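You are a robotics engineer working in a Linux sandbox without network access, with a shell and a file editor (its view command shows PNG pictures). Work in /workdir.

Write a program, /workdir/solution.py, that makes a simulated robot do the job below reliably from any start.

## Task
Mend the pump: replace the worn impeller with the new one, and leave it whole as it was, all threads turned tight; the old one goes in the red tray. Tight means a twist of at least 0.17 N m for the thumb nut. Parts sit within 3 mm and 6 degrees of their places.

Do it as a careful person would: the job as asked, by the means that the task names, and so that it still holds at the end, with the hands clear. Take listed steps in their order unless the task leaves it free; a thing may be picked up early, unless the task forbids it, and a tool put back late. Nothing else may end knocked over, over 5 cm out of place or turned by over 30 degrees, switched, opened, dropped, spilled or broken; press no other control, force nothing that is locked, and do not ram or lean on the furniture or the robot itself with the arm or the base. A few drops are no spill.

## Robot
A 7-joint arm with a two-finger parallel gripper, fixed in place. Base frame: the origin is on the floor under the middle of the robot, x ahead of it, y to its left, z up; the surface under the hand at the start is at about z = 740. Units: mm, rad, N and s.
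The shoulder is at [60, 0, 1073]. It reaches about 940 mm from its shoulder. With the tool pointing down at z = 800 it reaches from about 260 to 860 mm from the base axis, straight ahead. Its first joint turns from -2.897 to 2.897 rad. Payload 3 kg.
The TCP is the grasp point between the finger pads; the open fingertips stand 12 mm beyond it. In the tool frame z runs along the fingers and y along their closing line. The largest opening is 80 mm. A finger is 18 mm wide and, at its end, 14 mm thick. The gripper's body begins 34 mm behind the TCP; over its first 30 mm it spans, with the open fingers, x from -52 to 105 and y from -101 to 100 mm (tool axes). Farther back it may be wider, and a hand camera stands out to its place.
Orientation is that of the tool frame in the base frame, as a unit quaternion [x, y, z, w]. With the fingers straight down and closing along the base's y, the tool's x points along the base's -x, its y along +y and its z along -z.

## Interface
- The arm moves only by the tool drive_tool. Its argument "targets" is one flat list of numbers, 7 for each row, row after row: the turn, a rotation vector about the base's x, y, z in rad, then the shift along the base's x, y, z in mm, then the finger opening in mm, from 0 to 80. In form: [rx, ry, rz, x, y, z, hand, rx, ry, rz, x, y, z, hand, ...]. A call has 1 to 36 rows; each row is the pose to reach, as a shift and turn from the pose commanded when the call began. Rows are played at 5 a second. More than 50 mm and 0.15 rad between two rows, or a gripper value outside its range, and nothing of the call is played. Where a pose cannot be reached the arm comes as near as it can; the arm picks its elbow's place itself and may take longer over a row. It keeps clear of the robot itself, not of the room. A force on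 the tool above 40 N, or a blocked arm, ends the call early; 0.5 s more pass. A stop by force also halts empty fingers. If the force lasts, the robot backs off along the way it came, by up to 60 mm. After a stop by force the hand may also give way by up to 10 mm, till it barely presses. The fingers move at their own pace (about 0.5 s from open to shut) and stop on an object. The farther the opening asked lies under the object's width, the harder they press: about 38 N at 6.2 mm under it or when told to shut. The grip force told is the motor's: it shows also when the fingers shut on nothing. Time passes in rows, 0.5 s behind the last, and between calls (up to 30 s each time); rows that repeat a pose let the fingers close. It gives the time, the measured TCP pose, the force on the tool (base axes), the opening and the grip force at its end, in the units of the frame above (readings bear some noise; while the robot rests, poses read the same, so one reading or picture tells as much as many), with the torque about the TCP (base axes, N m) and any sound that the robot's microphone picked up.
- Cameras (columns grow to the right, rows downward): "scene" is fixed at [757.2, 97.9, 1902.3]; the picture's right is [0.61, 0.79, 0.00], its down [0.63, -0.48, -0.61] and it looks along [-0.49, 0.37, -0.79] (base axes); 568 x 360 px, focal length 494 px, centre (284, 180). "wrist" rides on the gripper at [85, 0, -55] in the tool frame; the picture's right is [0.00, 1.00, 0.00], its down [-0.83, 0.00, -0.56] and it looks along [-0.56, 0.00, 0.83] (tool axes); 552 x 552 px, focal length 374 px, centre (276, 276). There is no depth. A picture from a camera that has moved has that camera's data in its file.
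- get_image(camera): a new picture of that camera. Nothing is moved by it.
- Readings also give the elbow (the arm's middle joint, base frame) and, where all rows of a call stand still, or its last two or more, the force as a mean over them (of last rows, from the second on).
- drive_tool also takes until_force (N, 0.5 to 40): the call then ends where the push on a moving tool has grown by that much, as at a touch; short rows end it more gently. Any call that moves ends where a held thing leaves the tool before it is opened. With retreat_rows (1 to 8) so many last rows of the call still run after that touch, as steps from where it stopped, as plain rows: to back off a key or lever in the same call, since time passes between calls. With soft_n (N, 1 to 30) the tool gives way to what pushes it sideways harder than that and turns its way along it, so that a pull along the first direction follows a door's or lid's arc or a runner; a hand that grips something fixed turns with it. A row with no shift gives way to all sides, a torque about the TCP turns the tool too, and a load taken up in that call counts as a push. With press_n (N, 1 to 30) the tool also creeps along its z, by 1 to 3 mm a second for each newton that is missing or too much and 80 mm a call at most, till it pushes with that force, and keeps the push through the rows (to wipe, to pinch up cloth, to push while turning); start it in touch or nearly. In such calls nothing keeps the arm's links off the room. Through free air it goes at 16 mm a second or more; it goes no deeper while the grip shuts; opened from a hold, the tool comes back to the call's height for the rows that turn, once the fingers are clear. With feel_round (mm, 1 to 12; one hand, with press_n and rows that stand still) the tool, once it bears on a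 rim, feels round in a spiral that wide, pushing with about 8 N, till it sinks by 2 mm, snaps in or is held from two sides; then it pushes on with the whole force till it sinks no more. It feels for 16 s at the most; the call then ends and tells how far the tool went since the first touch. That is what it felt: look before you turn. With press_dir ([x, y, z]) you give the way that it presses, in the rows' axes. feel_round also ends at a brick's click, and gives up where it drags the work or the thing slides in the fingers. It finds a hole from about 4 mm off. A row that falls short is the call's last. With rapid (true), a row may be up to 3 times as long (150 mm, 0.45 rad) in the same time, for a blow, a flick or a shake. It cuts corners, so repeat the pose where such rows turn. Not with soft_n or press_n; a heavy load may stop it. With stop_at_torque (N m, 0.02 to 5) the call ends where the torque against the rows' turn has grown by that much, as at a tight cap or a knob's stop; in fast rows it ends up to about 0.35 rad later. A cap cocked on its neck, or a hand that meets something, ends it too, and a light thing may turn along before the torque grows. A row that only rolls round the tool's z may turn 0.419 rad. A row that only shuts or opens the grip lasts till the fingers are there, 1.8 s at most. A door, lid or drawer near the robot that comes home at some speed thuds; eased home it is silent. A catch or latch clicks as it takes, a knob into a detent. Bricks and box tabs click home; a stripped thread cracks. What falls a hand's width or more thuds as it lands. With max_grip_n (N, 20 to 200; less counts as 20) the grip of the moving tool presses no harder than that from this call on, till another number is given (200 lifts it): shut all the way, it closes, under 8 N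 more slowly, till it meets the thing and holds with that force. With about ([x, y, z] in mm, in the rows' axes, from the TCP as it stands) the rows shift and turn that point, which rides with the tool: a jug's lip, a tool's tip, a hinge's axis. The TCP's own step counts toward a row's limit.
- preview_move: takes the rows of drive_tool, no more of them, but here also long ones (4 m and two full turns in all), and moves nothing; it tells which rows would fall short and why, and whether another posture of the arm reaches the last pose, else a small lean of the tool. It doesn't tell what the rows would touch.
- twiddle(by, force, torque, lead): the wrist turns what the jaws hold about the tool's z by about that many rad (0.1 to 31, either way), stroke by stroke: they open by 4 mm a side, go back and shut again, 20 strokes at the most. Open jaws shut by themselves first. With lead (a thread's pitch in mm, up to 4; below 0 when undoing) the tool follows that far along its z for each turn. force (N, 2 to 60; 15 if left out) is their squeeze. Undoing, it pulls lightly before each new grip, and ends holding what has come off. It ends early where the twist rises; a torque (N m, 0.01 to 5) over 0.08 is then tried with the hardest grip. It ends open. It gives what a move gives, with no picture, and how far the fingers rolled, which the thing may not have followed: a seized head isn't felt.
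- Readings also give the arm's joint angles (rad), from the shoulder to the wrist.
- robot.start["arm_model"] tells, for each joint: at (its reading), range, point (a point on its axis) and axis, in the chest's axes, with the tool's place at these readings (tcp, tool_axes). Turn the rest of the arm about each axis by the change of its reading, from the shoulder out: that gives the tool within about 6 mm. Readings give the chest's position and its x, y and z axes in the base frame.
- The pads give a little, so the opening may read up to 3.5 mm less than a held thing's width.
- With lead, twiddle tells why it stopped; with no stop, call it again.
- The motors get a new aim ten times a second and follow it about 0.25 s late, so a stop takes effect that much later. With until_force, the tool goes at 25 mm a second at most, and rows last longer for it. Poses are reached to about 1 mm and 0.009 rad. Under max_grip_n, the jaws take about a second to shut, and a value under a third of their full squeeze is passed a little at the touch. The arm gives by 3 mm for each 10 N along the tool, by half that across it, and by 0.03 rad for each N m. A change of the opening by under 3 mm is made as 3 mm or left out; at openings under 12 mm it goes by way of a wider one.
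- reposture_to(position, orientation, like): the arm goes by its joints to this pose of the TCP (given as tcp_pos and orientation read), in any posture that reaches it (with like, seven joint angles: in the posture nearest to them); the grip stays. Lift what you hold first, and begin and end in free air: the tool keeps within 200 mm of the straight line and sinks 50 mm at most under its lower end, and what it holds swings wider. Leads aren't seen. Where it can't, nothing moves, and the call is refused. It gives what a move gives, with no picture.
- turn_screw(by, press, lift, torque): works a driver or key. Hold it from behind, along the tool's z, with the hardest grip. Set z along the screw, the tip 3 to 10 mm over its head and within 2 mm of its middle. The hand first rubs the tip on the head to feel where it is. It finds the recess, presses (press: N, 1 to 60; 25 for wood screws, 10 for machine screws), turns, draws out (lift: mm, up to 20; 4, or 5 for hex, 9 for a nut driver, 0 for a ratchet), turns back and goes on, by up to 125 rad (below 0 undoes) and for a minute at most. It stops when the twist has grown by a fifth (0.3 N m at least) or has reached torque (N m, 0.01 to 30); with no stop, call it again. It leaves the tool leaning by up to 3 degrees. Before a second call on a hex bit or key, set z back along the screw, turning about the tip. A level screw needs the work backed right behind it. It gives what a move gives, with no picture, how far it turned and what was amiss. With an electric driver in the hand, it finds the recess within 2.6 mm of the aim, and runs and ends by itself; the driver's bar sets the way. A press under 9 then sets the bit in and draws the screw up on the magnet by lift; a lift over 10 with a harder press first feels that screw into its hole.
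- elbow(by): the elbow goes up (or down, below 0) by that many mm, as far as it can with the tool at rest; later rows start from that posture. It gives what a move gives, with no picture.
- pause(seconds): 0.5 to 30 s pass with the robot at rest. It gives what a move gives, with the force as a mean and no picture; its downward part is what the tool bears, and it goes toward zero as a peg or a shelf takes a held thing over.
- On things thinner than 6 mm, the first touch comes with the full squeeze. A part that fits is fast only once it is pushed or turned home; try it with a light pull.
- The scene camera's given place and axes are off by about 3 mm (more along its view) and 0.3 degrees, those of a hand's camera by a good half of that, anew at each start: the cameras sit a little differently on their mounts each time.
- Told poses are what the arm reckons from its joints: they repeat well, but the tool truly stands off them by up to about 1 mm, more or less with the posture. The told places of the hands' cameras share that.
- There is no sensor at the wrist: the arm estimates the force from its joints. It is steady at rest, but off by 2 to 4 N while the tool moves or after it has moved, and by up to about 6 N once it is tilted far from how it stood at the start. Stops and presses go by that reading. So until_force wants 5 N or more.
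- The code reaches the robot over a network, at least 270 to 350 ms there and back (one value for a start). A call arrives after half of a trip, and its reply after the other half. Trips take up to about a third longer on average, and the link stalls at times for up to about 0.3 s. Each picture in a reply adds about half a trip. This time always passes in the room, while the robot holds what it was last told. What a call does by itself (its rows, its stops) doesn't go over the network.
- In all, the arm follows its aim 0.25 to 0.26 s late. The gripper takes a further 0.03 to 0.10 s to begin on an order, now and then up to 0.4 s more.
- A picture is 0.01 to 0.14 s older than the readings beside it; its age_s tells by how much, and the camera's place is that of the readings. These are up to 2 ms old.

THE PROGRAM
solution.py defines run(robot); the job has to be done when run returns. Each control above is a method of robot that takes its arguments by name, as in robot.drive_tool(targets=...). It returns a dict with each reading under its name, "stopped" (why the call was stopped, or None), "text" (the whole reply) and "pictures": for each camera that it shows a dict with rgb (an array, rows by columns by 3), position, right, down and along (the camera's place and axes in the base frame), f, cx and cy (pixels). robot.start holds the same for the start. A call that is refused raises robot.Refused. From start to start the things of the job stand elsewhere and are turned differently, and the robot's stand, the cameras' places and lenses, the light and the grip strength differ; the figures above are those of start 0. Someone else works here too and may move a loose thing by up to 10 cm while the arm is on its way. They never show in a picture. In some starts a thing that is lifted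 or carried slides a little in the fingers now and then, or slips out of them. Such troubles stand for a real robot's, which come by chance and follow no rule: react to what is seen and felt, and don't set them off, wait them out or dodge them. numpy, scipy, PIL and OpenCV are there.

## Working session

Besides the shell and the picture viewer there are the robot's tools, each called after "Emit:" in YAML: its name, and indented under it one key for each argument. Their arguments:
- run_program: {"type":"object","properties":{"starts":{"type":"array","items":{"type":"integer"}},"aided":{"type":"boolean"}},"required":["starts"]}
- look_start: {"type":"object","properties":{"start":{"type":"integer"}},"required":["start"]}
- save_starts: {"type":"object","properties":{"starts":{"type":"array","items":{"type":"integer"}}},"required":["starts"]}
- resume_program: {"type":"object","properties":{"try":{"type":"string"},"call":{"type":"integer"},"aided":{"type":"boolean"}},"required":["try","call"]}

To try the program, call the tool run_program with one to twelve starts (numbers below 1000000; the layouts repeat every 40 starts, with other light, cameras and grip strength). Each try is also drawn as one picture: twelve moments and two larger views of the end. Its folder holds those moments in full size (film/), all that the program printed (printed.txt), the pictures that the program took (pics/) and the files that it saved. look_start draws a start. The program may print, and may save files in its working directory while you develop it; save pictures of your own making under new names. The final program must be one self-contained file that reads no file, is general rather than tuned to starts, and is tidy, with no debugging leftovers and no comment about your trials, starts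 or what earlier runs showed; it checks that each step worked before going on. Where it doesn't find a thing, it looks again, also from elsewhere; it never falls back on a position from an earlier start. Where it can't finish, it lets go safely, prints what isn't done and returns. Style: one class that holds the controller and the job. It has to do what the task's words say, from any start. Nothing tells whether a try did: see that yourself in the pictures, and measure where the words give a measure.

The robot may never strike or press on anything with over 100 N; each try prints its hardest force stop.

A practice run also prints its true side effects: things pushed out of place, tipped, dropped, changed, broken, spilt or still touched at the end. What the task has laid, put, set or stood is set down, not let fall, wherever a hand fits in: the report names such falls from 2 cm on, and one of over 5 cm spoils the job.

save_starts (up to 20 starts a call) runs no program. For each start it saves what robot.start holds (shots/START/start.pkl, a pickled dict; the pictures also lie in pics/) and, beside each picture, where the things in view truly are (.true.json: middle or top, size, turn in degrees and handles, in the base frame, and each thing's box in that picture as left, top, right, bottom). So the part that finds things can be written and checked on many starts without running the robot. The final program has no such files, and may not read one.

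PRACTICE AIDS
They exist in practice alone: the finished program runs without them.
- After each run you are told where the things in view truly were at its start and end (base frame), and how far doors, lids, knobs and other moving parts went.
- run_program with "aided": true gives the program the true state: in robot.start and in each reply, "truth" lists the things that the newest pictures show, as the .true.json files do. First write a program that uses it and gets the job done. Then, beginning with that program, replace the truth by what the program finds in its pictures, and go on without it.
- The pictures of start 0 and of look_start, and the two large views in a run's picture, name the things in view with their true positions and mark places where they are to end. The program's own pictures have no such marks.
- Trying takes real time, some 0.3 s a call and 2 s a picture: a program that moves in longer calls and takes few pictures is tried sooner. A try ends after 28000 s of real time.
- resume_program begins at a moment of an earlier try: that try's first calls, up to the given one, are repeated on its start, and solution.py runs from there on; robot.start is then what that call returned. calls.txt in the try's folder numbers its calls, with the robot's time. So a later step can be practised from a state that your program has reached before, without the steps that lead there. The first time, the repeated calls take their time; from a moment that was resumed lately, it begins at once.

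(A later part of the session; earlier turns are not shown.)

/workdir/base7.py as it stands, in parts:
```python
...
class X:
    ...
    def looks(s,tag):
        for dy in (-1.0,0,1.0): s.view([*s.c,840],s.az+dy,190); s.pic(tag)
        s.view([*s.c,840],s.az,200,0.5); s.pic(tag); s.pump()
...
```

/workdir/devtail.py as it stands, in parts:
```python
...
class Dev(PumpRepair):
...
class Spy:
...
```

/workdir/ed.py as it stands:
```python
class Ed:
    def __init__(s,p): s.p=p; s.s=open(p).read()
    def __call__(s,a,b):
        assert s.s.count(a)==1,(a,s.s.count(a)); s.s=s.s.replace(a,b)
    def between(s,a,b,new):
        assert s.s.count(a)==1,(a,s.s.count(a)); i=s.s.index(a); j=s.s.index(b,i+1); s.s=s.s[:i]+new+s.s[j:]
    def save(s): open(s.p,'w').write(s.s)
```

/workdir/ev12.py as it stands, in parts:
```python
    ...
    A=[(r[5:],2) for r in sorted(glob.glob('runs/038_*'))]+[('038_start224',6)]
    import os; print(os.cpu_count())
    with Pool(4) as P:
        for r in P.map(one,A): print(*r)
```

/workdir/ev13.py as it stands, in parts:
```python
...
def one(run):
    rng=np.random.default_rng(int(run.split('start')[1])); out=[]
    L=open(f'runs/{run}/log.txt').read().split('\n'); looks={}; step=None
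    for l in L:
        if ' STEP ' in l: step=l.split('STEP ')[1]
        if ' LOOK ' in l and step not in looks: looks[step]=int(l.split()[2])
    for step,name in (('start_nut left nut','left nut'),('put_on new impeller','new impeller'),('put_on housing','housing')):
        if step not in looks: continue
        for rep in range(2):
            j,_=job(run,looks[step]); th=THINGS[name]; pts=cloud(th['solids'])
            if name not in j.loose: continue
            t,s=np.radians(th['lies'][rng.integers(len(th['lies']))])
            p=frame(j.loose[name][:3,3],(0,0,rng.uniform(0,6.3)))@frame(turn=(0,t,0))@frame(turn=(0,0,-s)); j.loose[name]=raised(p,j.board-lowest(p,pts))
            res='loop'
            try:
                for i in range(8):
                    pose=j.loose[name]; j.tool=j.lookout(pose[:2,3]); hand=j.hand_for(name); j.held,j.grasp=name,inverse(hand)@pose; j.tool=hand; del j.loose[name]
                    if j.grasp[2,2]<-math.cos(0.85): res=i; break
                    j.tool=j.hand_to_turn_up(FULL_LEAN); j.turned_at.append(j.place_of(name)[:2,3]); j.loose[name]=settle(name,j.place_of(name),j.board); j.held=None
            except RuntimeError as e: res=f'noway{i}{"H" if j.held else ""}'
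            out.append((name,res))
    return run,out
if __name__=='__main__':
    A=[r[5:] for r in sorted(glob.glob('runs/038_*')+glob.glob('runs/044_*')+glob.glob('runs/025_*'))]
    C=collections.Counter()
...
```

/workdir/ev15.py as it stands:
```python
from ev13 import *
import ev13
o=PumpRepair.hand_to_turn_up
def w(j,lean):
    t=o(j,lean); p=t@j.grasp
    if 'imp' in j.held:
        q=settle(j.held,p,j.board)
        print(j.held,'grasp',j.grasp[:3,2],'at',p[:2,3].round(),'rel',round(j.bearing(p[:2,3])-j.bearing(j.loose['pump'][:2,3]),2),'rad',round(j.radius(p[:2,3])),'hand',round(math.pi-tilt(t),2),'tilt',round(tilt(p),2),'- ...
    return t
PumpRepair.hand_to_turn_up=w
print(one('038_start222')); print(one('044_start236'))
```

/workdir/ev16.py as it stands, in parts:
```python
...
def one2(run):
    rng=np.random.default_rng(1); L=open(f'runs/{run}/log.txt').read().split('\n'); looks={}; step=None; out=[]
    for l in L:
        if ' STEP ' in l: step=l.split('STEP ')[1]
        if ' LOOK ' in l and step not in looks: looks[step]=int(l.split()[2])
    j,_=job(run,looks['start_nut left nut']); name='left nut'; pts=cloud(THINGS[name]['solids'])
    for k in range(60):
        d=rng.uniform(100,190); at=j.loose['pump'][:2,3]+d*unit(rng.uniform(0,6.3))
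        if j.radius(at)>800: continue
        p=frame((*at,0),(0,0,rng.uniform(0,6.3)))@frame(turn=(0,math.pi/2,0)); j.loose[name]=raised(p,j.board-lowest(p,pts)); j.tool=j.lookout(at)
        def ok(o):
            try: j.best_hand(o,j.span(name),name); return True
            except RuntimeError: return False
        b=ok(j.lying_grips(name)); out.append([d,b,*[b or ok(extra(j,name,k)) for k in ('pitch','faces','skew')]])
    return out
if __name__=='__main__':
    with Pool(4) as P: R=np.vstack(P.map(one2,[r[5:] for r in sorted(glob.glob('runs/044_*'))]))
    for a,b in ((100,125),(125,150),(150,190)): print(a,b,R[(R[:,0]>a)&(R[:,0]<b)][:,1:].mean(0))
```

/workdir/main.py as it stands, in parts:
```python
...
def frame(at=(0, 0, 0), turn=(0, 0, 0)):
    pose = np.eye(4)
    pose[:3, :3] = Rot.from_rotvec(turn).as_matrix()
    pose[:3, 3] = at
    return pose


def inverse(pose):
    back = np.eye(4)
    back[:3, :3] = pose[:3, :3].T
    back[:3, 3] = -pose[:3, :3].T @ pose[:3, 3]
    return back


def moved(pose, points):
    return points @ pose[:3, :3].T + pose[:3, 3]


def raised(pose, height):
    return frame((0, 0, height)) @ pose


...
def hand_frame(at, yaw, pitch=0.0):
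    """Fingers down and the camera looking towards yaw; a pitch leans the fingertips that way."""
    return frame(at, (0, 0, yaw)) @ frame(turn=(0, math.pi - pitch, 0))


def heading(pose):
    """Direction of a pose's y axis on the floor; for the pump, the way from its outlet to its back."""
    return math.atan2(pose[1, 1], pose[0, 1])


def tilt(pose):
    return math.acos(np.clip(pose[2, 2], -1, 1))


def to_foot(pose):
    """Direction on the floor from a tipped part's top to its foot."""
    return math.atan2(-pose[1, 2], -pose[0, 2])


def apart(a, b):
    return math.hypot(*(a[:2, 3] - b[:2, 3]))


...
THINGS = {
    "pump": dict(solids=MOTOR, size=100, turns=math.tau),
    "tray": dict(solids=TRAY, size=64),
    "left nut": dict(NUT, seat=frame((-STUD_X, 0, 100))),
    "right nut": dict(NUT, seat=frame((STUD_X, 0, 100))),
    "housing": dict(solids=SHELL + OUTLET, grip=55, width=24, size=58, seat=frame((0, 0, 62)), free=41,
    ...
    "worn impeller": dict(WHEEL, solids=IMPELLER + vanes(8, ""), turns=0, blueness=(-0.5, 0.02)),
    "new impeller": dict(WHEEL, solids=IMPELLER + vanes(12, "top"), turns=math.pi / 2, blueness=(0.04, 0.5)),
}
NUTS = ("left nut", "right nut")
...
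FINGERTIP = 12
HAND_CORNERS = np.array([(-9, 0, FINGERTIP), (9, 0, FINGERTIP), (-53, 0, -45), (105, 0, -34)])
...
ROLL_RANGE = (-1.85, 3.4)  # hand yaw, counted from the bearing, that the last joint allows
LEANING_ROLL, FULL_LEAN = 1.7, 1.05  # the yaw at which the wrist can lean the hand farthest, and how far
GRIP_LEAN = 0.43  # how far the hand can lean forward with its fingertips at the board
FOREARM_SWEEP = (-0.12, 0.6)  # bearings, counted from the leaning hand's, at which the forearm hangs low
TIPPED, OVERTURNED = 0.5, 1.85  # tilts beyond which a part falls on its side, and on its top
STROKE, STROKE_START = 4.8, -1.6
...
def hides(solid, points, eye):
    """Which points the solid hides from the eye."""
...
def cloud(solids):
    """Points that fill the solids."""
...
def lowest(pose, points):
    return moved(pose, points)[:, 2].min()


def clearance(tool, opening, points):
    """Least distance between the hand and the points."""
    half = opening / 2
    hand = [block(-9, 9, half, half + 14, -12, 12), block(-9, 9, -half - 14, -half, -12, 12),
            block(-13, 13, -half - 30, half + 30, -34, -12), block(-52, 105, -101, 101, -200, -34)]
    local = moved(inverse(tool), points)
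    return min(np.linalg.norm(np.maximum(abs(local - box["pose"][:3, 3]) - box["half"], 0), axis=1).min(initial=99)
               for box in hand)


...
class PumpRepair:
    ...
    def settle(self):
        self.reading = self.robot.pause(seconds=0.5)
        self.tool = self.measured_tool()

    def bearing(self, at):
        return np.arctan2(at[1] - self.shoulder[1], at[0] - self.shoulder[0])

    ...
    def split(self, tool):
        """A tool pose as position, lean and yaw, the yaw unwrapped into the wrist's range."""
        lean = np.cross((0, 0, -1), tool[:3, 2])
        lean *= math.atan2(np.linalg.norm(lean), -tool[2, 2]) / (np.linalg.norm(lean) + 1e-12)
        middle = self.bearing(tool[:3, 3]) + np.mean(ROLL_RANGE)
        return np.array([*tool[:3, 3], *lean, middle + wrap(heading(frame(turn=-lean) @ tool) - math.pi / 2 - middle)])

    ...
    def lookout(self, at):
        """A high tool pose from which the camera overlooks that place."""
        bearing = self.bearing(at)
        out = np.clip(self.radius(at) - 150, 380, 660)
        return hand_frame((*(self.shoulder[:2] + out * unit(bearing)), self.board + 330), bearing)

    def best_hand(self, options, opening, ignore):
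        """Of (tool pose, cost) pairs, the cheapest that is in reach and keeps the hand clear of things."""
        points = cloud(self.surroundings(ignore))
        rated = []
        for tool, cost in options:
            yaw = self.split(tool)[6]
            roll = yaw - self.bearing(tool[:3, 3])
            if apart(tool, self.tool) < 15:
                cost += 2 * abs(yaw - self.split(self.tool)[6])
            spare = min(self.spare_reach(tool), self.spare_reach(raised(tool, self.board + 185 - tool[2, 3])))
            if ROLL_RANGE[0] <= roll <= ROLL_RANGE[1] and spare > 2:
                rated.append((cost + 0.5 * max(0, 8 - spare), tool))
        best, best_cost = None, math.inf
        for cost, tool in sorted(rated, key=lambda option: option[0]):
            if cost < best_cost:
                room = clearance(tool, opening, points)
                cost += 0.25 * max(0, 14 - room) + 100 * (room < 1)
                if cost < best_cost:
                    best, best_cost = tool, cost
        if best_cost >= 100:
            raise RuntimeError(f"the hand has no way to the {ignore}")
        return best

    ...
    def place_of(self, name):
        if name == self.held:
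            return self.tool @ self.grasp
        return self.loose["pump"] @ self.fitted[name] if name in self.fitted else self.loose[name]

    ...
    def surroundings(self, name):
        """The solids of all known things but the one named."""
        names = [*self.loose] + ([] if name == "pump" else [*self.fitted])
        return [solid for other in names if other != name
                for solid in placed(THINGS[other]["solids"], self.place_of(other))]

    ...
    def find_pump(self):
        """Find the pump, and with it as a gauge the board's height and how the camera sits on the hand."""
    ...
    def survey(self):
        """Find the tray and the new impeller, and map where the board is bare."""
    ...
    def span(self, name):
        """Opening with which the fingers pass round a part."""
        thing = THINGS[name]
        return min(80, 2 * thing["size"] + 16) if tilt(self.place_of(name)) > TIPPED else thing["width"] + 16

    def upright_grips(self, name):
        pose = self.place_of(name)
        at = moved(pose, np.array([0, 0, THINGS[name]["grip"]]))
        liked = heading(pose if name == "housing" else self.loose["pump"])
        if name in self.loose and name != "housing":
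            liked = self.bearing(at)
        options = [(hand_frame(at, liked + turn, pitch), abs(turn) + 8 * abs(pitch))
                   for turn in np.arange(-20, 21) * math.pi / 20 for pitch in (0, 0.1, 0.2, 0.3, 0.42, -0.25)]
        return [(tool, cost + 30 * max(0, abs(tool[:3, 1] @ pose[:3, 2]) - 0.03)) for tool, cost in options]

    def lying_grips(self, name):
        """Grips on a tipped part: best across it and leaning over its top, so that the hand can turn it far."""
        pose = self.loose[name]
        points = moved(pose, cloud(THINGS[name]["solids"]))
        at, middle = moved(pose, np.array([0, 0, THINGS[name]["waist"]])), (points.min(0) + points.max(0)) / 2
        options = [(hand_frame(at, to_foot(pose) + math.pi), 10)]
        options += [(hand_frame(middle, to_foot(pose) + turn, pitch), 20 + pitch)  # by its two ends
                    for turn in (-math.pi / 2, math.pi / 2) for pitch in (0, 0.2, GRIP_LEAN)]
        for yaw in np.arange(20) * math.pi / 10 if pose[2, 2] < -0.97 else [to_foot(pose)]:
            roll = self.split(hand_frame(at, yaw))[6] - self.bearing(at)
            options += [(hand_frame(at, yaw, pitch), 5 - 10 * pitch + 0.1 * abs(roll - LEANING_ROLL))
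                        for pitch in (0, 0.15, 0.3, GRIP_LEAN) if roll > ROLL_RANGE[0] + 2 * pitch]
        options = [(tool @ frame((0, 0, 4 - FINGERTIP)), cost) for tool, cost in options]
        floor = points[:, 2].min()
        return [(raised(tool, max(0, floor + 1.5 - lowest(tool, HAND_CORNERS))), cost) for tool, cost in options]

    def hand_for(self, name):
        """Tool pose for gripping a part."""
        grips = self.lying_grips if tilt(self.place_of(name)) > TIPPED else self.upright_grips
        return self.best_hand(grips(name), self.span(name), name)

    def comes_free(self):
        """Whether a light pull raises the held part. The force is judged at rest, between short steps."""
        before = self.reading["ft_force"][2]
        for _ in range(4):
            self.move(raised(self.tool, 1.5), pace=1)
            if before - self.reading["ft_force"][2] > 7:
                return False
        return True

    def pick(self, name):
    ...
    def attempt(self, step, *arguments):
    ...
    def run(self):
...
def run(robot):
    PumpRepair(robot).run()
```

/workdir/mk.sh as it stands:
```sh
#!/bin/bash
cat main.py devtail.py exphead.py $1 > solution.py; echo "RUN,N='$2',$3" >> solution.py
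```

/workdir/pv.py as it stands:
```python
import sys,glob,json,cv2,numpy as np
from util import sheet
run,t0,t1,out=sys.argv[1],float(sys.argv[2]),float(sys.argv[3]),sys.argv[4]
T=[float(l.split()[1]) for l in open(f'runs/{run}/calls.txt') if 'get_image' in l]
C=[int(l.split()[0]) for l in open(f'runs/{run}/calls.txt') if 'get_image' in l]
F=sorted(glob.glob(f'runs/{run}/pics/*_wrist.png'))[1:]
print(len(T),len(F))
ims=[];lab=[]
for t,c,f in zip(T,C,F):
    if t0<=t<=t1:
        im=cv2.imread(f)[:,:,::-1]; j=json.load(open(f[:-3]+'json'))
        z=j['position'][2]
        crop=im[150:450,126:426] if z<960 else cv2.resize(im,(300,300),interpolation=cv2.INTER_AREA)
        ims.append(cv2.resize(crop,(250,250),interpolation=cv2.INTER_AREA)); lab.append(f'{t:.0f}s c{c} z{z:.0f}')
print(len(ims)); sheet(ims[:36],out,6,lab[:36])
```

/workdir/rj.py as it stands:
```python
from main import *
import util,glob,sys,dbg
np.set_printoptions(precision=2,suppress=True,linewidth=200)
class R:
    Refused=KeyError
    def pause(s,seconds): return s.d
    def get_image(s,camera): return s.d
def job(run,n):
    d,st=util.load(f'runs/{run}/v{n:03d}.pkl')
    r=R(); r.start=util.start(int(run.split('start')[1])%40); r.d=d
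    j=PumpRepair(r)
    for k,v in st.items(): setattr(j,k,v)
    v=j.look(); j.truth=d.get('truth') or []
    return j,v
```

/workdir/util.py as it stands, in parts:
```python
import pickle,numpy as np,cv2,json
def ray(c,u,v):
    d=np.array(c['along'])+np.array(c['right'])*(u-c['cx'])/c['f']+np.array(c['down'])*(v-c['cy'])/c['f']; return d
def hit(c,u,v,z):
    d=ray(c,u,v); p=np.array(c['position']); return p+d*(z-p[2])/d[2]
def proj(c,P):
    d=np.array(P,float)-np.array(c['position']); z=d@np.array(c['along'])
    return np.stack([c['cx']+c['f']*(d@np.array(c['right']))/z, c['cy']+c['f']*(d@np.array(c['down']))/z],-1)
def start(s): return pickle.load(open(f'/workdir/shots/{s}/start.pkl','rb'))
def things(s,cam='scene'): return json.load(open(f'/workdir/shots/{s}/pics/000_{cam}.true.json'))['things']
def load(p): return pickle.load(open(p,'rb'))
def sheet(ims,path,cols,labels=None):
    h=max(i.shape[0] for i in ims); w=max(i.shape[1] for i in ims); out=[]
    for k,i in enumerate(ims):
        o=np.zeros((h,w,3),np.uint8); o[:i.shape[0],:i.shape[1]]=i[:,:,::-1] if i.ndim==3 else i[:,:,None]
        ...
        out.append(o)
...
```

```bash
cd /workdir && python pv.py 061_start1033 270 420 /tmp/a.png; cat exphead.py; cat devtail.py | head -80; cat at.py
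```

```text
61 61
16

def resume(robot, run, n):
    np.set_printoptions(precision=2, suppress=True, linewidth=200)
    d, st = pickle.load(open(f'/workdir/runs/{run}/v{n:03d}.pkl','rb'))
    spy = Spy(robot); spy.start = pickle.load(open(f'/workdir/shots/{int(run.split("start")[1])%40}/start.pkl','rb'))
    j = spy.job = Dev(spy)
    for k,v in st.items(): setattr(j,k,v)
    j.settle(); return j


import pickle, time, traceback
class Dev(PumpRepair):
    def __init__(s, robot):
        s.f = open('log.txt', 'w'); s.truth = []; s.n = 0; s.depth = 0
        super().__init__(robot)
    def log(s, *a): print(f"{s.reading['time_s']:6.1f}", *a, file=s.f, flush=True)
    def err(s, name, pose):
        tn = {'pump': 'pump motor', 'housing': 'pump housing', 'left nut': 'thumb nut', 'right nut': 'thumb nut'}.get(name, name); out = []
        for t in s.truth:
            if t['name'] == tn and 'centre' in t:
                c = np.array(t['centre'], float); y = math.radians(t['yaw'])
                if name == 'housing': c[:2] += 12 * unit(y + math.pi / 2)
                c[2] = t['foot_top_z'][0]; out.append((np.linalg.norm(pose[:3, 3] - c), pose[:3, 3] - c, round(math.degrees(wrap(heading(pose) - math.pi / 2 - y)), 1), t['tilt']))
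        return min(out, key=lambda o: o[0])[1:] if out else ''
    def look(s):
        v = super().look(); s.truth = s.robot.img.get('truth') or []; s.n += 1
        d = {**s.reading, **s.robot.img}
        pickle.dump((d, {k: getattr(s, k) for k in ('mount', 'board', 'wood', 'loose', 'fitted', 'held', 'grasp', 'opening', 'room', 'handled', 'doubtful', 'pump_home')}), open(f'v{s.n:03d}.pkl', 'wb'))
        s.log('LOOK', s.n, s.reading['tcp_pos'], 'w', s.reading['width']); return v
    def match(s, views, name, guess, play):
        pose, score = super().match(views, name, guess, play)
        if s.depth: pass
        elif pose is not None: s.log('   match', name, round(score, 2), pose[:3, 3], 'tilt', round(math.degrees(tilt(pose))), 'err', *s.err(name, pose))
        else:
            p, sc, _ = fit(views, s.shape(name), guess, play, s.screens(name)); s.log('   NOMATCH', name, round(sc, 2), '' if s.right_colour(views[-1], name, p) else 'COLOUR', p[:3, 3], 'err', *s.err(name, p))
        return pose, score
    def search(s, view, name, best=None):
        s.depth = 1; pose = super().search(view, name, best); s.depth = 0
        s.log('   search', name, *([None] if pose is None else [all_round(view, placed(s.shape(name), pose), s.screens(name)), pose[:3, 3], 'tilt', round(math.degrees(tilt(pose))), 'err', *s.err(name, pose)]))
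        return pose
    def feel_neck(s):
        e = super().feel_neck(); s.log('   felt', round(e, 2), 'board seen', round(s.board, 2)); return e
    def turn_up(s, lean):
        s.log('TURN_UP', s.held, s.grasp[:3, 2], s.grasp[:3, 3]); super().turn_up(lean); s.log('   hand pitch', round(180 - math.degrees(tilt(s.tool))))
    def check_grasp(s, view):
        super().check_grasp(view); p = s.tool @ s.grasp
        s.log('   grasp', s.held, round(agreement(view, placed(THINGS[s.held]['solids'], p)), 2), s.grasp[:3, 3], 'tilt', round(tilt(p), 3), 'err', *s.err(s.held, p))
    def drive(s, rows, end, **o):
        try: return super().drive(rows, end, **o)
        finally:
            l = s.reading
            if o or l['stopped'] or 'out of reach' in l['text']: s.log('   drive', o, l['tcp_pos'], 'aim', end[:3, 3], 'F', l['ft_force'], 'Tz', l['torque'][2], 'w', l['width'], l['finger_force'], 'q7', l['joint angles'][6], (l['stopped'] or '')[:50], 'SHORT' * ('out of reach' in l['text']))
            if 'sound' in l and l['sound']: s.log('   SOUND', l['sound'])
    def twist_holds(s, name):
        r = super().twist_holds(name); s.log('   twist', name, r); return r
    def attempt(s, step, *a):
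        s.log('STEP', step.__name__, *a); return super().attempt(step, *a)
    def recover(s):
        s.log('RECOVER', s.held); super().recover()
    def find_pump(s):
        super().find_pump(); s.log('   mount', s.mount[:3, 3], Rot.from_matrix(s.mount[:3, :3]).as_rotvec() * 1000, 'board', s.board, 'wood', s.wood)
class Spy:
    def __init__(s, robot): s.robot = robot; s.job = None
    def __getattr__(s, k): return getattr(s.robot, k)
    def get_image(s, **o):
        s.img = s.robot.get_image(**o); return s.img
    def twiddle(s, **o):
        r = s.robot.twiddle(**o); s.job.log('   twiddle', o, r['stopped'], r['torque'], r['text'][-170:].replace('\n', ' ')); return r
def run(robot):
    np.set_printoptions(precision=2, suppress=True, linewidth=200)
    spy = Spy(robot); spy.job = Dev(spy); spy.job.run()
import sys,re,glob,util
def call_of(run,n):
    d,_=util.load(f'runs/{run}/v{n:03d}.pkl'); k=0
    for l in open(f'runs/{run}/calls.txt'):
        if 'get_image' in l:
            k+=1
            if k==n: return l.strip()
if __name__=='__main__':
    for run in sys.argv[2:]:
        for f in sorted(glob.glob(f'runs/{run}/v*.pkl')):
            d,st=util.load(f)
            if eval(sys.argv[1],dict(st,d=d)): n=int(f[-7:-4]); print(run,n,call_of(run,n)); break
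```

View /tmp/a.png

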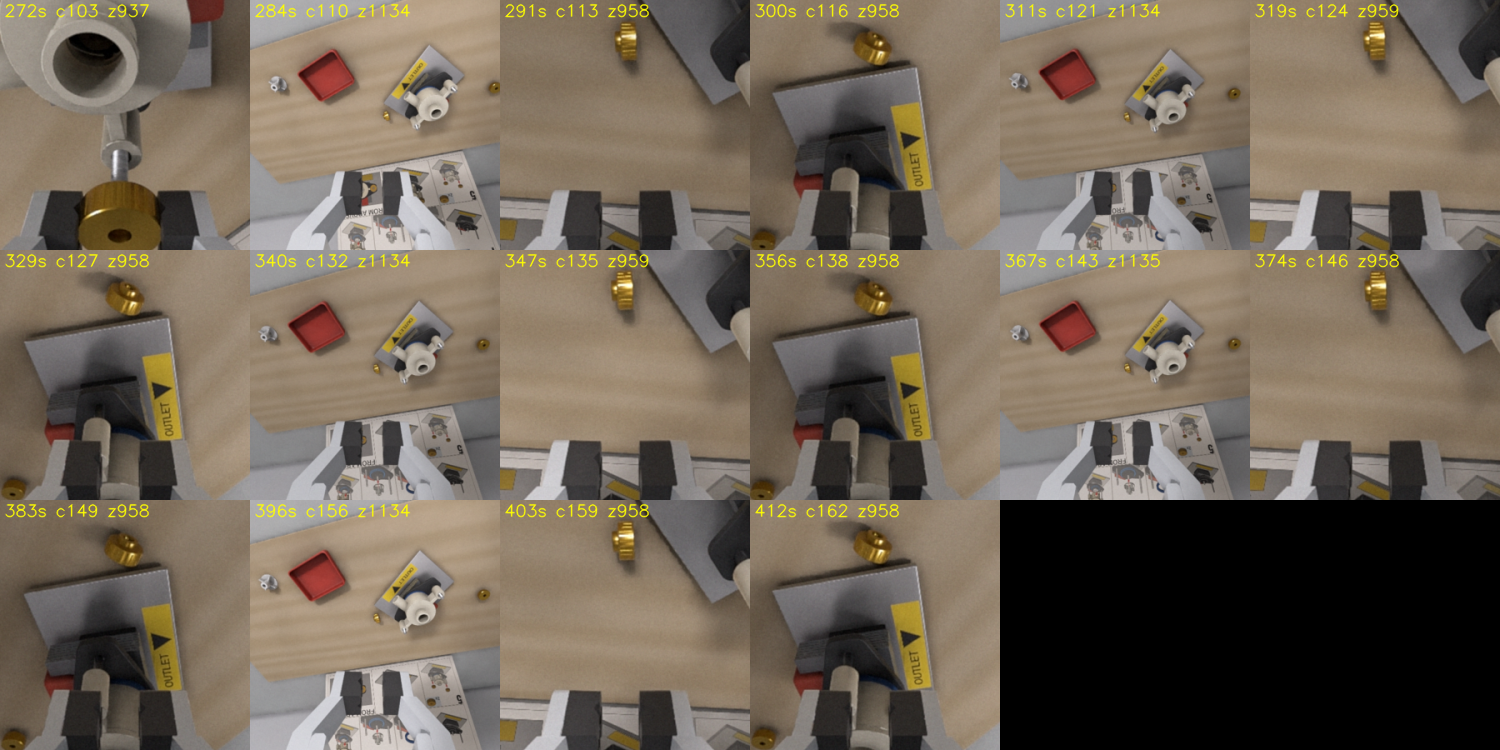

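```bash
cd /workdir && cat > ev14.py <<'E'
from rj import *
import main,sys,collections,copy
from multiprocessing import Pool
def one(run):
    rng=np.random.default_rng(int(run.split('start')[1])); out=[]
    L=open(f'runs/{run}/log.txt').read().split('\n'); looks={}; step=None
    for l in L:
        if ' STEP ' in l: step=l.split('STEP ')[1]
        if ' LOOK ' in l and step not in looks: looks[step]=int(l.split()[2])
    for step,name in (('start_nut left nut','left nut'),('put_on new impeller','new impeller')):
        if step not in looks: continue
        j,_=job(run,looks[step]); th=THINGS[name]; pts=cloud(th['solids'])
        if name not in j.loose: continue
        n=0
        while n<12:
            lies=[(0,0)]+th['lies']; k=rng.integers(len(lies)); t,s=np.radians(lies[k])
            x,y=rng.uniform(-140,140),rng.uniform(-115,115)
            p=frame((x,y,0),(0,0,rng.uniform(0,6.3)))@frame(turn=(0,t,0))@frame(turn=(0,0,-s))
            c=moved(p,pts.mean(0)); on=abs(c[0])<80 and abs(c[1])<55
            p=raised(p,8*on-lowest(p,pts)); q=moved(p,pts)
            if not on and ((abs(q[:,0])<81)&(abs(q[:,1])<56)).any(): continue
            if (((abs(q[:,0])<36)&(abs(q[:,1])<29))|((abs(q[:,0])<26)&(q[:,1]>19)&(q[:,1]<51))).any(): continue
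            pose=j.loose['pump']@p
            if any(apart(pose,o)<THINGS[m]['size']+th['size'] for m,o in j.loose.items() if m not in ('pump',name)): continue
            n+=1; j.loose[name]=pose; j.tool=j.lookout(pose[:2,3])
            try:
                h=j.hand_for(name); obst=cloud(j.surroundings(name))
                res='ok'
                eye=moved(raised(h,32),np.array([85.,0,-55])); q=moved(pose,pts)
                hid=np.zeros(len(q),bool)
                for sld in j.surroundings(name): hid|=hides(sld,q,eye)
                if hid.mean()>0.4: res='hidden'
                if min(clearance(raised(h,z),j.span(name),obst) for z in (15,30,45,60,80))<0.5: res='path'
            except RuntimeError: res='noway'
            out.append((name,'plate' if on else 'beside',lies[k][0],res))
    return run,out
if __name__=='__main__':
    A=[r[5:] for r in sorted(glob.glob('runs/038_*')+glob.glob('runs/044_*')+glob.glob('runs/025_*'))]
    C=collections.defaultdict(collections.Counter)
    with Pool(4) as P:
        for r,o in P.map(one,A):
            for x in o: C[x[:3]][x[3]]+=1
    for k in sorted(C,key=str): print(k,dict(C[k]))
    T=sum(C.values(),collections.Counter()); print(T)
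E
time OMP_NUM_THREADS=1 python ev14.py
```

```text
('left nut', 'beside', 0) {'ok': 95, 'noway': 19, 'path': 5}
('left nut', 'beside', 180) {'ok': 89, 'noway': 20}
('left nut', 'beside', 90) {'ok': 54, 'noway': 66}
('left nut', 'plate', 0) {'noway': 27}
('left nut', 'plate', 180) {'noway': 18, 'ok': 5, 'path': 1}
('left nut', 'plate', 90) {'noway': 19, 'ok': 2}
('new impeller', 'beside', 0) {'ok': 101, 'noway': 10}
('new impeller', 'beside', 118) {'ok': 62, 'noway': 59}
('new impeller', 'beside', 180) {'ok': 83, 'noway': 37}
('new impeller', 'plate', 0) {'ok': 13, 'noway': 11}
('new impeller', 'plate', 118) {'noway': 12, 'ok': 6}
('new impeller', 'plate', 180) {'ok': 10, 'noway': 15, 'path': 1}
Counter({'ok': 520, 'noway': 313, 'path': 7})
real	0m21.148s
user	0m40.375s
sys	0m0.396s
```

```bash
cd /workdir && python - <<'E'
from ed import Ed
r=Ed('main.py')
r.between("    def upright_grips(self, name):","    def comes_free(self):",'''    def upright_grips(self, name):
        pose = self.place_of(name)
        at = moved(pose, np.array([0, 0, THINGS[name]["grip"]]))
        liked = heading(pose if name == "housing" else self.loose["pump"])
        if name in self.loose and name != "housing":
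            liked = self.bearing(at)
        options = [(hand_frame(at, liked + turn, pitch), abs(turn) + 8 * abs(pitch))
                   for turn in np.arange(-20, 21) * math.pi / 20 for pitch in (0, 0.1, 0.2, 0.3, 0.42, -0.25)]
        return [(tool, cost + 30 * max(0, abs(tool[:3, 1] @ pose[:3, 2]) - 0.03)) for tool, cost in options]

    def lying_grips(self, name):
        """Grips across a tipped part, best leaning over its top, so that the hand can turn it far."""
        pose = self.loose[name]
        at = moved(pose, np.array([0, 0, THINGS[name]["waist"]]))
        options = [(hand_frame(at, to_foot(pose) + math.pi), 10)]
        for yaw in np.arange(20) * math.pi / 10 if pose[2, 2] < -0.97 else [to_foot(pose)]:
            roll = self.split(hand_frame(at, yaw))[6] - self.bearing(at)
            options += [(hand_frame(at, yaw, pitch), 5 - 10 * pitch + 0.1 * abs(roll - LEANING_ROLL))
                        for pitch in (0, 0.15, 0.3, GRIP_LEAN) if roll > ROLL_RANGE[0] + 2 * pitch]
        floor = lowest(pose, cloud(THINGS[name]["solids"]))
        return [(over_floor(tool @ frame((0, 0, 4 - FINGERTIP)), floor), cost) for tool, cost in options]

    def rescue_grips(self, name):
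        """Grips from any side and at any lean, to get a fallen part away from what is in the hand's way."""
        pose = self.loose[name]
        points = moved(pose, cloud(THINGS[name]["solids"]))
        middle, options = (points.min(0) + points.max(0)) / 2, []
        for turn in np.arange(24) * math.pi / 12:
            for pitch in PITCHES:
                for aside in ASIDES:
                    tool = hand_frame(middle, to_foot(pose) + turn, pitch) @ frame((aside, 0, 4 - FINGERTIP))
                    tool = over_floor(tool, points[:, 2].min())
                    if clearance(tool, self.span(name), points) > 1:
                        options.append((tool, 10 * abs(pitch) + 5 * abs(math.sin(2 * turn)) + abs(aside)))
        return options

    def hand_for(self, name):
        """Tool pose for gripping a part."""
        grips = self.lying_grips if tilt(self.place_of(name)) > TIPPED else self.upright_grips
        try:
            return self.best_hand(grips(name), self.span(name), name)
        except RuntimeError:
            return self.best_hand(self.rescue_grips(name), self.span(name), name)

''')
r('''def clearance(tool, opening, points):''','''def over_floor(tool, floor):
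    """The tool pose, raised if need be till the hand is clear of a floor at that height."""
    return raised(tool, max(0, floor + 1.5 - lowest(tool, HAND_CORNERS)))


def clearance(tool, opening, points):''')
r("TIPPED, OVERTURNED","import os\nPITCHES,ASIDES=eval(os.environ.get('V','(0,.2,.43),(0,)'))\nTIPPED, OVERTURNED")
r.save()
E
grep -n "def comes_free" main.py
for V in "(0,.2,.43),(0,)" "(0,.2,.43,-.3,-.5),(0,)" "(0,.2,.43,-.3,-.5,-.7),(0,)" "(0,.2,.43,-.3,-.5,-.7,-.85),(0,)" "(0,.2,.43,-.3,-.5,-.7,-.85),(0,-5,5)"; do echo "$V"; V="$V" OMP_NUM_THREADS=1 python ev14.py | tail -1; done;  V="(0,.2,.43,-.3,-.5,-.7,-.85),(0,-5,5)" OMP_NUM_THREADS=1 python ev14.py
```

```text
942:    def comes_free(self):
(0,.2,.43),(0,)
Counter({'ok': 623, 'noway': 206, 'path': 11})
(0,.2,.43,-.3,-.5),(0,)
Counter({'ok': 641, 'noway': 188, 'path': 11})
(0,.2,.43,-.3,-.5,-.7),(0,)
Counter({'ok': 642, 'noway': 187, 'path': 11})
(0,.2,.43,-.3,-.5,-.7,-.85),(0,)
Counter({'ok': 661, 'noway': 167, 'path': 12})
(0,.2,.43,-.3,-.5,-.7,-.85),(0,-5,5)
Counter({'ok': 681, 'noway': 144, 'path': 15})
('left nut', 'beside', 0) {'ok': 100, 'noway': 11, 'path': 8}
('left nut', 'beside', 180) {'ok': 96, 'noway': 12, 'path': 1}
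('left nut', 'beside', 90) {'ok': 101, 'noway': 16, 'path': 3}
('left nut', 'plate', 0) {'noway': 14, 'ok': 13}
('left nut', 'plate', 180) {'noway': 10, 'ok': 12, 'path': 2}
('left nut', 'plate', 90) {'noway': 12, 'ok': 9}
('new impeller', 'beside', 0) {'ok': 101, 'noway': 10}
('new impeller', 'beside', 118) {'ok': 112, 'noway': 9}
('new impeller', 'beside', 180) {'ok': 98, 'noway': 22}
('new impeller', 'plate', 0) {'ok': 14, 'noway': 10}
('new impeller', 'plate', 118) {'ok': 13, 'noway': 5}
('new impeller', 'plate', 180) {'ok': 12, 'noway': 13, 'path': 1}
Counter({'ok': 681, 'noway': 144, 'path': 15})
```

```bash
cd /workdir && sed -e "s/out.append((name,'plate' if on else 'beside',lies\[k\]\[0\],res))/out.append((name,'plate' if on else 'beside',lies[k][0],res,c[0],c[1],j.radius(pose[:2,3])))/" -e "s/for x in o: C\[x\[:3\]\]\[x\[3\]\]+=1/for x in o: C[x[:3]][x[3]]+=1; ALL.append(x)/" -e "s/    C=collections.defaultdict/    ALL=[]; C=collections.defaultdict/" ev14.py > ev15.py && cat >> ev15.py <<'E'
    im=np.full((720,1760,3),255,np.uint8)
    for k,n in enumerate(('left nut','new impeller')):
        P=lambda x,y:(int(440+880*k+3*x),int(360-3*y))
        cv2.rectangle(im,P(-80,55),P(80,-55),(0,0,0)); cv2.rectangle(im,P(-35,28),P(35,-28),(0,0,0)); cv2.rectangle(im,P(-62,17),P(62,-17),(0,0,0))
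        for x in ALL:
            if x[0]==n: cv2.circle(im,P(x[4],x[5]),6,{'ok':(0,180,0),'noway':(0,0,255) if x[6]<770 else (255,0,0),'path':(0,160,255),'hidden':(255,0,255)}[x[3]],-1)
    cv2.imwrite('/tmp/a.png',im)
E
V="(0,.2,.43,-.3,-.5),(0,)" OMP_NUM_THREADS=1 python ev15.py | tail -1
```

```text
Counter({'ok': 641, 'noway': 188, 'path': 11})
```

View /tmp/a.png

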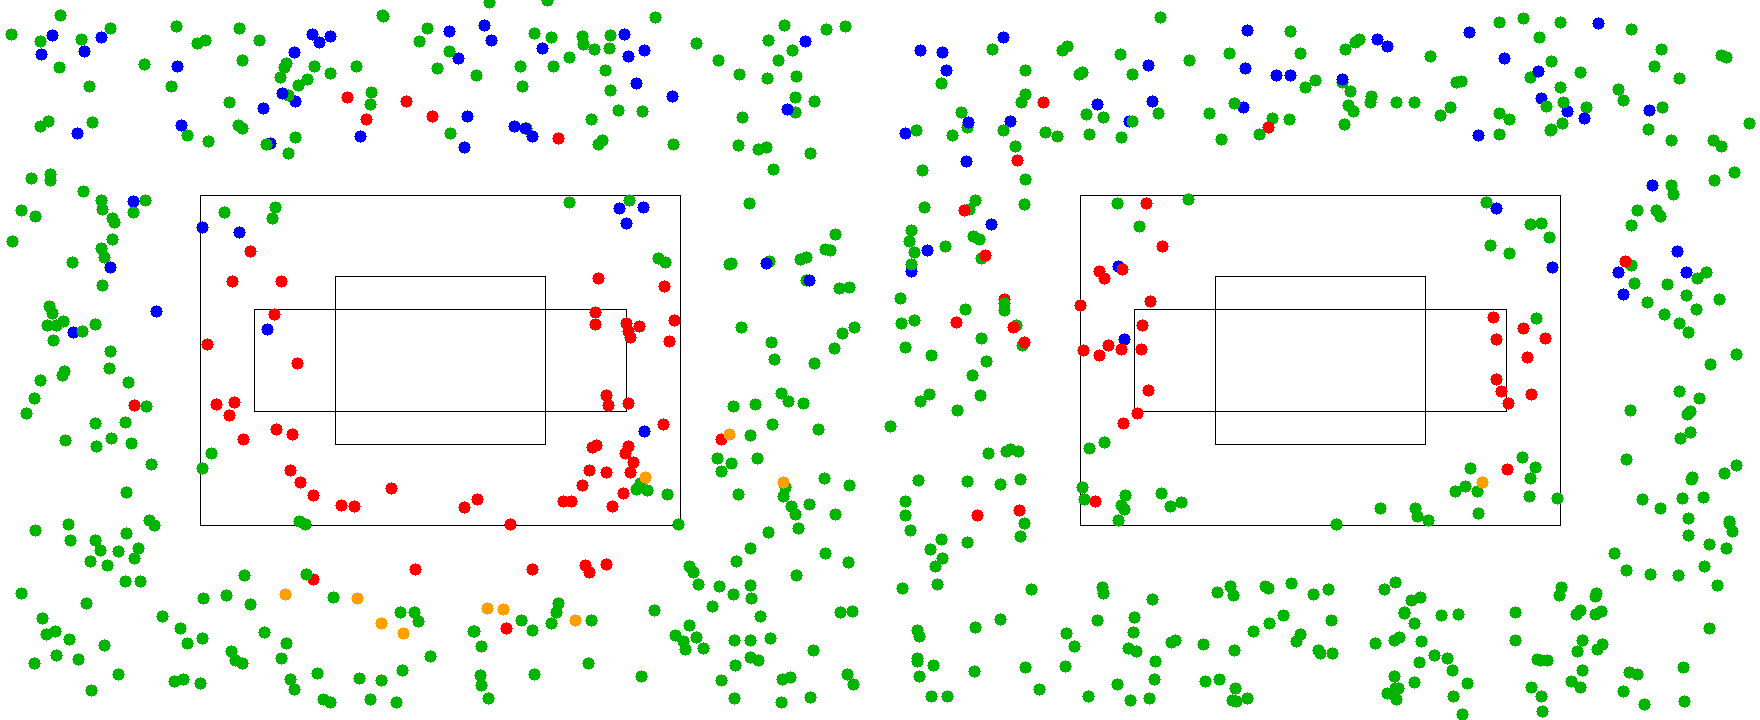

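```bash
cd /workdir && python - <<'E'
from ed import Ed
r=Ed('main.py')
r("import os\nPITCHES,ASIDES=eval(os.environ.get('V','(0,.2,.43),(0,)'))\n","")
r.between("    def rescue_grips(self, name):","    def comes_free(self):",'''    def rescue_grips(self, name):
        """Grips from any side, to get a fallen part away from what is in the hand's way."""
        pose = self.loose[name]
        points, options = moved(pose, cloud(THINGS[name]["solids"])), []
        for turn in np.arange(24) * math.pi / 12:
            for pitch in (0, 0.2, GRIP_LEAN, -0.3, -0.5):
                tool = hand_frame((0, 0, 0), to_foot(pose) + turn, pitch)
                local = moved(inverse(tool), points)
                middle = (local.min(0) + local.max(0)) / 2
                tool = over_floor(tool @ frame(middle + (0, 0, 4 - FINGERTIP)), points[:, 2].min())
                if clearance(tool, self.span(name), points) > 3:
                    options.append((tool, 20 + 3 * abs(pitch) + 4 * abs(math.sin(2 * turn))))
        return options

    def hand_for(self, name):
        """Tool pose for gripping a part."""
        options = self.lying_grips(name) if tilt(self.place_of(name)) > TIPPED else self.upright_grips(name)
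        if name in self.loose:
            options += self.rescue_grips(name)
        return self.best_hand(options, self.span(name), name)

''')
r('''that is in reach and keeps the hand clear of things."""''','''that is in reach and keeps the hand clear on its way down."""''')
r("room = clearance(tool, opening, points)\n","room = min(clearance(raised(tool, height), opening, points) for height in (0, 25, 50))\n")
r.save()
E
awk 'length>120' main.py; OMP_NUM_THREADS=1 python ev14.py; time OMP_NUM_THREADS=1 python ev13.py v
cat > exp12.py <<'E'
def run(robot):
    np.set_printoptions(precision=2, suppress=True, linewidth=200)
    spy = Spy(robot); spy.start = pickle.load(open('/workdir/shots/33/start.pkl','rb'))
    j = spy.job = Dev(spy); j.settle(); j.opening=j.reading['width']
    for n in NUTS: del j.fitted[n]
    j.loose['pump']=frame((479,-497,749),(0,0,math.radians(-94)))
    j.attempt(j.find_pump); j.attempt(j.survey)
    j.loose['left nut']=frame((623,-407,749)); j.loose['right nut']=frame((470,-560,749)); j.handled|=set(NUTS); j.doubtful.add('right nut')
    j.find_pump=lambda:None; j.survey=lambda:None
    j.find_pump.__name__='fp'; j.survey.__name__='sv'
    t0=j.reading['time_s']; print(j.attempt(j.remove_nut,'right nut'), j.reading['time_s']-t0, len(j.turned_at)); j.attempt(j.withdraw)
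E
./mk.sh exp12.py x 0
```

```text
('left nut', 'beside', 0) {'ok': 100, 'noway': 17, 'path': 2}
('left nut', 'beside', 180) {'ok': 93, 'noway': 16}
('left nut', 'beside', 90) {'ok': 99, 'noway': 21}
('left nut', 'plate', 0) {'noway': 22, 'ok': 5}
('left nut', 'plate', 180) {'noway': 16, 'ok': 7, 'path': 1}
('left nut', 'plate', 90) {'noway': 19, 'ok': 2}
('new impeller', 'beside', 0) {'ok': 101, 'noway': 10}
('new impeller', 'beside', 118) {'ok': 99, 'noway': 22}
('new impeller', 'beside', 180) {'ok': 98, 'noway': 22}
('new impeller', 'plate', 0) {'ok': 13, 'noway': 11}
('new impeller', 'plate', 118) {'noway': 16, 'ok': 2}
('new impeller', 'plate', 180) {'ok': 12, 'noway': 14}
Counter({'ok': 631, 'noway': 206, 'path': 3})
044_start230 [('left nut', 2), ('left nut', 1), ('new impeller', 2), ('new impeller', 2), ('housing', 'noway0'), ('housing', 2)]
('housing', 'noway0') 1
('housing', 1) 28
('housing', 2) 41
('left nut', 1) 17
('left nut', 2) 51
('left nut', 3) 2
('new impeller', 1) 14
('new impeller', 2) 44
('new impeller', 3) 12
real	3m4.354s
user	6m0.010s
sys	0m0.605s
```

Emit:
resume_program:
  try: "061_start1033"
  call: 110
  aided: true

```text
start 1033: the program ran to its end; ended at 622 s after 171 calls; force stops 0; side effects: none; picture: runs/062_start1033/film.png
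truly, at the start (base frame, mm): pump motor middle [479.0, -497.0, 806.0], turned -96.0 degrees; pump seal middle [479.0, -497.0, 808.0], turned -96.0 degrees; new impeller middle [183.0, -654.0, 761.0], turned 0.0 degrees; pump housing middle [467.0, -496.0, 839.0], turned -96.0 degrees; thumb nut middle [484.0, -449.0, 856.0], turned -96.0 degrees; thumb nut middle [474.0, -545.0, 856.0], turned -96.0 degrees; red tray top [274.0, -577.0, 753.0], turned 150.0 degrees; tray middle [274.0, -577.0, 760.0], turned -120.0 degrees; drain pump board middle [405.0, -607.0, 744.0], turned -135.0 degrees
truly, at the end (base frame, mm): pump motor middle [479.0, -497.0, 806.0], turned -94.0 degrees; pump seal middle [479.0, -497.0, 808.0], turned -94.0 degrees; new impeller middle [183.0, -654.0, 761.0], turned 0.0 degrees; pump housing middle [467.0, -496.0, 839.0], turned -94.0 degrees; thumb nut middle [623.0, -407.0, 756.0], turned 143.0 degrees; thumb nut middle [388.0, -650.0, 756.0], turned 121.0 degrees; red tray top [274.0, -577.0, 753.0], turned 150.0 degrees; tray middle [274.0, -577.0, 760.0], turned -120.0 degrees; drain pump board middle [405.0, -607.0, 744.0], turned -135.0 degrees
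432 s: stopped in row 4: the held thing left the tool; the commanded pose is now the measured one
True 287.69999999999993 3
```

```bash
cd /workdir && grep -v "drive\|match" runs/062_start1033/log.txt | cut -c1-170 | tail -60; diff main_061.py main.py
```

```text
 314.3    mount [1.54 1.1  1.46] [ 2.94 -1.45 -1.29] board 749.2 wood [ 0.12 -0.17]
 314.3 STEP survey
 318.2 LOOK 5 [254.8, -460.5, 1078.4] w 79.7
 318.2    search new impeller [0.61] [ 182.27 -654.9   748.7 ] tilt 0 err [-0.73 -0.9  -0.3 ] 86.3 0
 322.2 LOOK 6 [381.9, -383.0, 1079.8] w 79.7
 326.6 LOOK 7 [480.7, -271.9, 1079.2] w 79.7
 326.6 STEP remove_nut right nut
 330.3 LOOK 8 [381.3, -438.8, 1079.3] w 79.7
 330.3    search right nut None
 338.4 LOOK 9 [448.8, -605.4, 903.2] w 79.7
 338.4    search right nut [0.52] [ 438.77 -604.39  760.99] tilt 90 err [-4.23 -6.39 16.99] -90.1 90
 348.8 LOOK 10 [443.3, -599.6, 889.1] w 41.7
 352.1 LOOK 11 [443.4, -599.1, 801.1] w 41.7
 361.6 TURN_UP right nut [-0.98 -0.    0.17] [7.35 0.   6.45]
 378.9    hand pitch 0
 386.9 LOOK 12 [523.8, -282.8, 1077.9] w 47.7
 386.9    search right nut None
 395.2 LOOK 13 [646.7, -355.5, 904.2] w 47.7
 395.2    search right nut None
 404.0 LOOK 14 [646.1, -355.5, 903.3] w 47.7
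 404.0    search right nut [0.55] [ 657.92 -362.1   760.01] tilt 90 err [ 1.92 -7.1  16.01] -91.1 90
 417.0 LOOK 15 [656.0, -349.9, 887.2] w 41.7
 420.2 LOOK 16 [655.4, -351.8, 800.0] w 41.7
 420.2    search right nut [0.6] [ 657.83 -361.4   762.3 ] tilt 89 err [ 1.83 -6.4  18.3 ] -88.9 90
 429.8 TURN_UP right nut [ 0.91  0.   -0.41] [-8.21 -0.   11.68]
 432.2 RECOVER right nut
 439.2 LOOK 17 [529.2, -284.1, 1079.7] w 12.0
 439.2    search right nut [0.64] [ 649.44 -332.01  765.24] tilt 180 err [-1.56 -0.01 16.24] 14.0 180
 445.8 LOOK 18 [646.1, -333.1, 887.6] w 42.0
 449.1 LOOK 19 [646.6, -333.8, 798.5] w 42.0
 449.1    search right nut [0.48] [ 651.25 -332.1   762.69] tilt 180 err [ 0.25 -0.1  13.69] -121.0 180
 458.5 TURN_UP right nut [0.42 0.   0.91] [-2.14 -0.    3.35]
 479.9    hand pitch 52
 487.6 LOOK 20 [48.9, -590.1, 1079.0] w 47.7
 487.6    search right nut None
 495.2 LOOK 21 [41.8, -744.6, 903.1] w 47.7
 495.2    search right nut None
 503.9 LOOK 22 [42.4, -745.8, 903.4] w 47.7
 503.9    search right nut None
 516.5 LOOK 23 [42.2, -745.4, 903.9] w 47.7
 516.5    search right nut None
 524.7 LOOK 24 [-14.2, -741.5, 902.7] w 47.7
 524.7    search right nut None
 533.6 LOOK 25 [-13.4, -741.1, 902.8] w 47.7
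 533.6    search right nut [0.6] [  48.26 -733.73  761.28] tilt 91 err [ 7.26  0.27 16.28] 90.4 90
 542.0 LOOK 26 [35.8, -735.1, 889.1] w 41.7
 545.1 LOOK 27 [36.3, -734.0, 800.3] w 41.7
 551.5 TURN_UP right nut [ 0.91 -0.   -0.41] [-8.19  0.   11.73]
 572.8    hand pitch 48
 580.3 LOOK 28 [568.2, -310.1, 1079.4] w 47.7
 580.3    search right nut [0.7] [ 696.19 -388.73  748.73] tilt 0 err [ 0.19 -0.73 -0.27] -129.0 0
 585.4 LOOK 29 [696.0, -388.8, 882.0] w 40.7
 588.5 LOOK 30 [695.8, -388.4, 794.3] w 40.7
 596.2 LOOK 31 [696.0, -388.9, 778.1] w 23.7
 596.2    grasp right nut 0.72 [-0.54 -0.23 14.2 ] tilt 0.006 err [ 0.3  -1.42 -0.1 ] -129.9 0
 605.2 LOOK 32 [388.6, -649.7, 785.4] w 23.7
 605.2    grasp right nut 0.73 [-0.8  -0.33 14.46] tilt 0.008 err [ 0.08 -1.5  -0.06] -130.2 1
 614.3 LOOK 33 [388.3, -650.0, 803.0] w 36.5
 614.3 STEP withdraw
 614.3 RECOVER None
216a217,221
> def over_floor(tool, floor):
>     """The tool pose, raised if need be till the hand is clear of a floor at that height."""
>     return raised(tool, max(0, floor + 1.5 - lowest(tool, HAND_CORNERS)))
> 
> 
566c571
<         """Of (tool pose, cost) pairs, the cheapest that is in reach and keeps the hand clear of things."""
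---
>         """Of (tool pose, cost) pairs, the cheapest that is in reach and keeps the hand clear on its way down."""
580c585
<                 room = clearance(tool, opening, points)
---
>                 room = min(clearance(raised(tool, height), opening, points) for height in (0, 25, 50))
902c907
<         """Grips on a tipped part: best across it and leaning over its top, so that the hand can turn it far."""
---
>         """Grips across a tipped part, best leaning over its top, so that the hand can turn it far."""
904,905c909
<         points = moved(pose, cloud(THINGS[name]["solids"]))
<         at, middle = moved(pose, np.array([0, 0, THINGS[name]["waist"]])), (points.min(0) + points.max(0)) / 2
---
>         at = moved(pose, np.array([0, 0, THINGS[name]["waist"]]))
907,908d910
<         options += [(hand_frame(middle, to_foot(pose) + turn, pitch), 20 + pitch)  # by its two ends
<                     for turn in (-math.pi / 2, math.pi / 2) for pitch in (0, 0.2, GRIP_LEAN)]
913,915c915,930
<         options = [(tool @ frame((0, 0, 4 - FINGERTIP)), cost) for tool, cost in options]
<         floor = points[:, 2].min()
<         return [(raised(tool, max(0, floor + 1.5 - lowest(tool, HAND_CORNERS))), cost) for tool, cost in options]
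---
>         floor = lowest(pose, cloud(THINGS[name]["solids"]))
>         return [(over_floor(tool @ frame((0, 0, 4 - FINGERTIP)), floor), cost) for tool, cost in options]
> 
>     def rescue_grips(self, name):
>         """Grips from any side, to get a fallen part away from what is in the hand's way."""
>         pose = self.loose[name]
>         points, options = moved(pose, cloud(THINGS[name]["solids"])), []
>         for turn in np.arange(24) * math.pi / 12:
>             for pitch in (0, 0.2, GRIP_LEAN, -0.3, -0.5):
>                 tool = hand_frame((0, 0, 0), to_foot(pose) + turn, pitch)
>                 local = moved(inverse(tool), points)
>                 middle = (local.min(0) + local.max(0)) / 2
>                 tool = over_floor(tool @ frame(middle + (0, 0, 4 - FINGERTIP)), points[:, 2].min())
>                 if clearance(tool, self.span(name), points) > 3:
>                     options.append((tool, 20 + 3 * abs(pitch) + 4 * abs(math.sin(2 * turn))))
>         return options
919,920c934,937
<         grips = self.lying_grips if tilt(self.place_of(name)) > TIPPED else self.upright_grips
<         return self.best_hand(grips(name), self.span(name), name)
---
>         options = self.lying_grips(name) if tilt(self.place_of(name)) > TIPPED else self.upright_grips(name)
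>         if name in self.loose:
>             options += self.rescue_grips(name)
>         return self.best_hand(options, self.span(name), name)
```

```bash
cd /workdir && cat > /tmp/t.py <<'E'
import sys; sys.path.insert(0,'/workdir')
from rj import *
import time
run='044_start230'
L=open(f'runs/{run}/log.txt').read().split('\n'); looks={}; step=None
for l in L:
    if ' STEP ' in l: step=l.split('STEP ')[1]
    if ' LOOK ' in l and step not in looks: looks[step]=int(l.split()[2])
j,_=job(run,looks['put_on housing'])
for name in ('housing','left nut'):
  th=THINGS[name]; pts=cloud(th['solids']); at=j.loose[name][:3,3].copy(); keep=j.loose[name]
  for t,s in np.radians([(0,0)]+th['lies']):
    p=frame(at,(0,0,1))@frame(turn=(0,t,0))@frame(turn=(0,0,-s)); j.loose[name]=p=raised(p,j.board-lowest(p,pts))
    t0=time.time(); o=j.rescue_grips(name); dt=time.time()-t0
    q=moved(p,pts)
    best=[]
    for turn in (math.pi/2,):
      for pitch in (0,.2,.43):
        tool=hand_frame((0,0,0),to_foot(p)+turn,pitch); local=moved(inverse(tool),q); m=(local.min(0)+local.max(0))/2
        tool=over_floor(tool@frame(m+(0,0,-8)),q[:,2].min()); best.append(round(clearance(tool,j.span(name),q),1))
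    print(name,round(math.degrees(t)),round(math.degrees(s)),len(o),round(dt,2),'ends',best,'height',round(np.ptp(q[:,2])))
  j.loose[name]=keep
E
python /tmp/t.py
```

```text
housing 0 0 0 0.07 ends [np.float64(0.0), np.float64(0.0), np.float64(0.0)] height 56
housing 90 70 0 0.07 ends [np.float64(2.1), np.float64(0.0), np.float64(0.0)] height 76
housing 90 110 0 0.06 ends [np.float64(0.0), np.float64(0.0), np.float64(0.0)] height 84
housing 132 70 0 0.06 ends [np.float64(0.0), np.float64(0.0), np.float64(0.0)] height 73
housing 132 110 0 0.06 ends [np.float64(0.0), np.float64(0.0), np.float64(0.0)] height 79
housing 138 -120 0 0.06 ends [np.float64(0.0), np.float64(0.0), np.float64(0.0)] height 68
housing 144 -50 0 0.04 ends [np.float64(0.0), np.float64(0.0), np.float64(0.0)] height 70
housing 180 0 0 0.04 ends [np.float64(0.0), np.float64(0.0), np.float64(0.0)] height 56
left nut 0 0 120 0.02 ends [np.float64(8.3), np.float64(8.3), np.float64(8.3)] height 14
left nut 90 0 120 0.02 ends [np.float64(7.8), np.float64(8.0), np.float64(7.8)] height 24
left nut 180 0 120 0.02 ends [np.float64(8.7), np.float64(8.7), np.float64(8.7)] height 14
```

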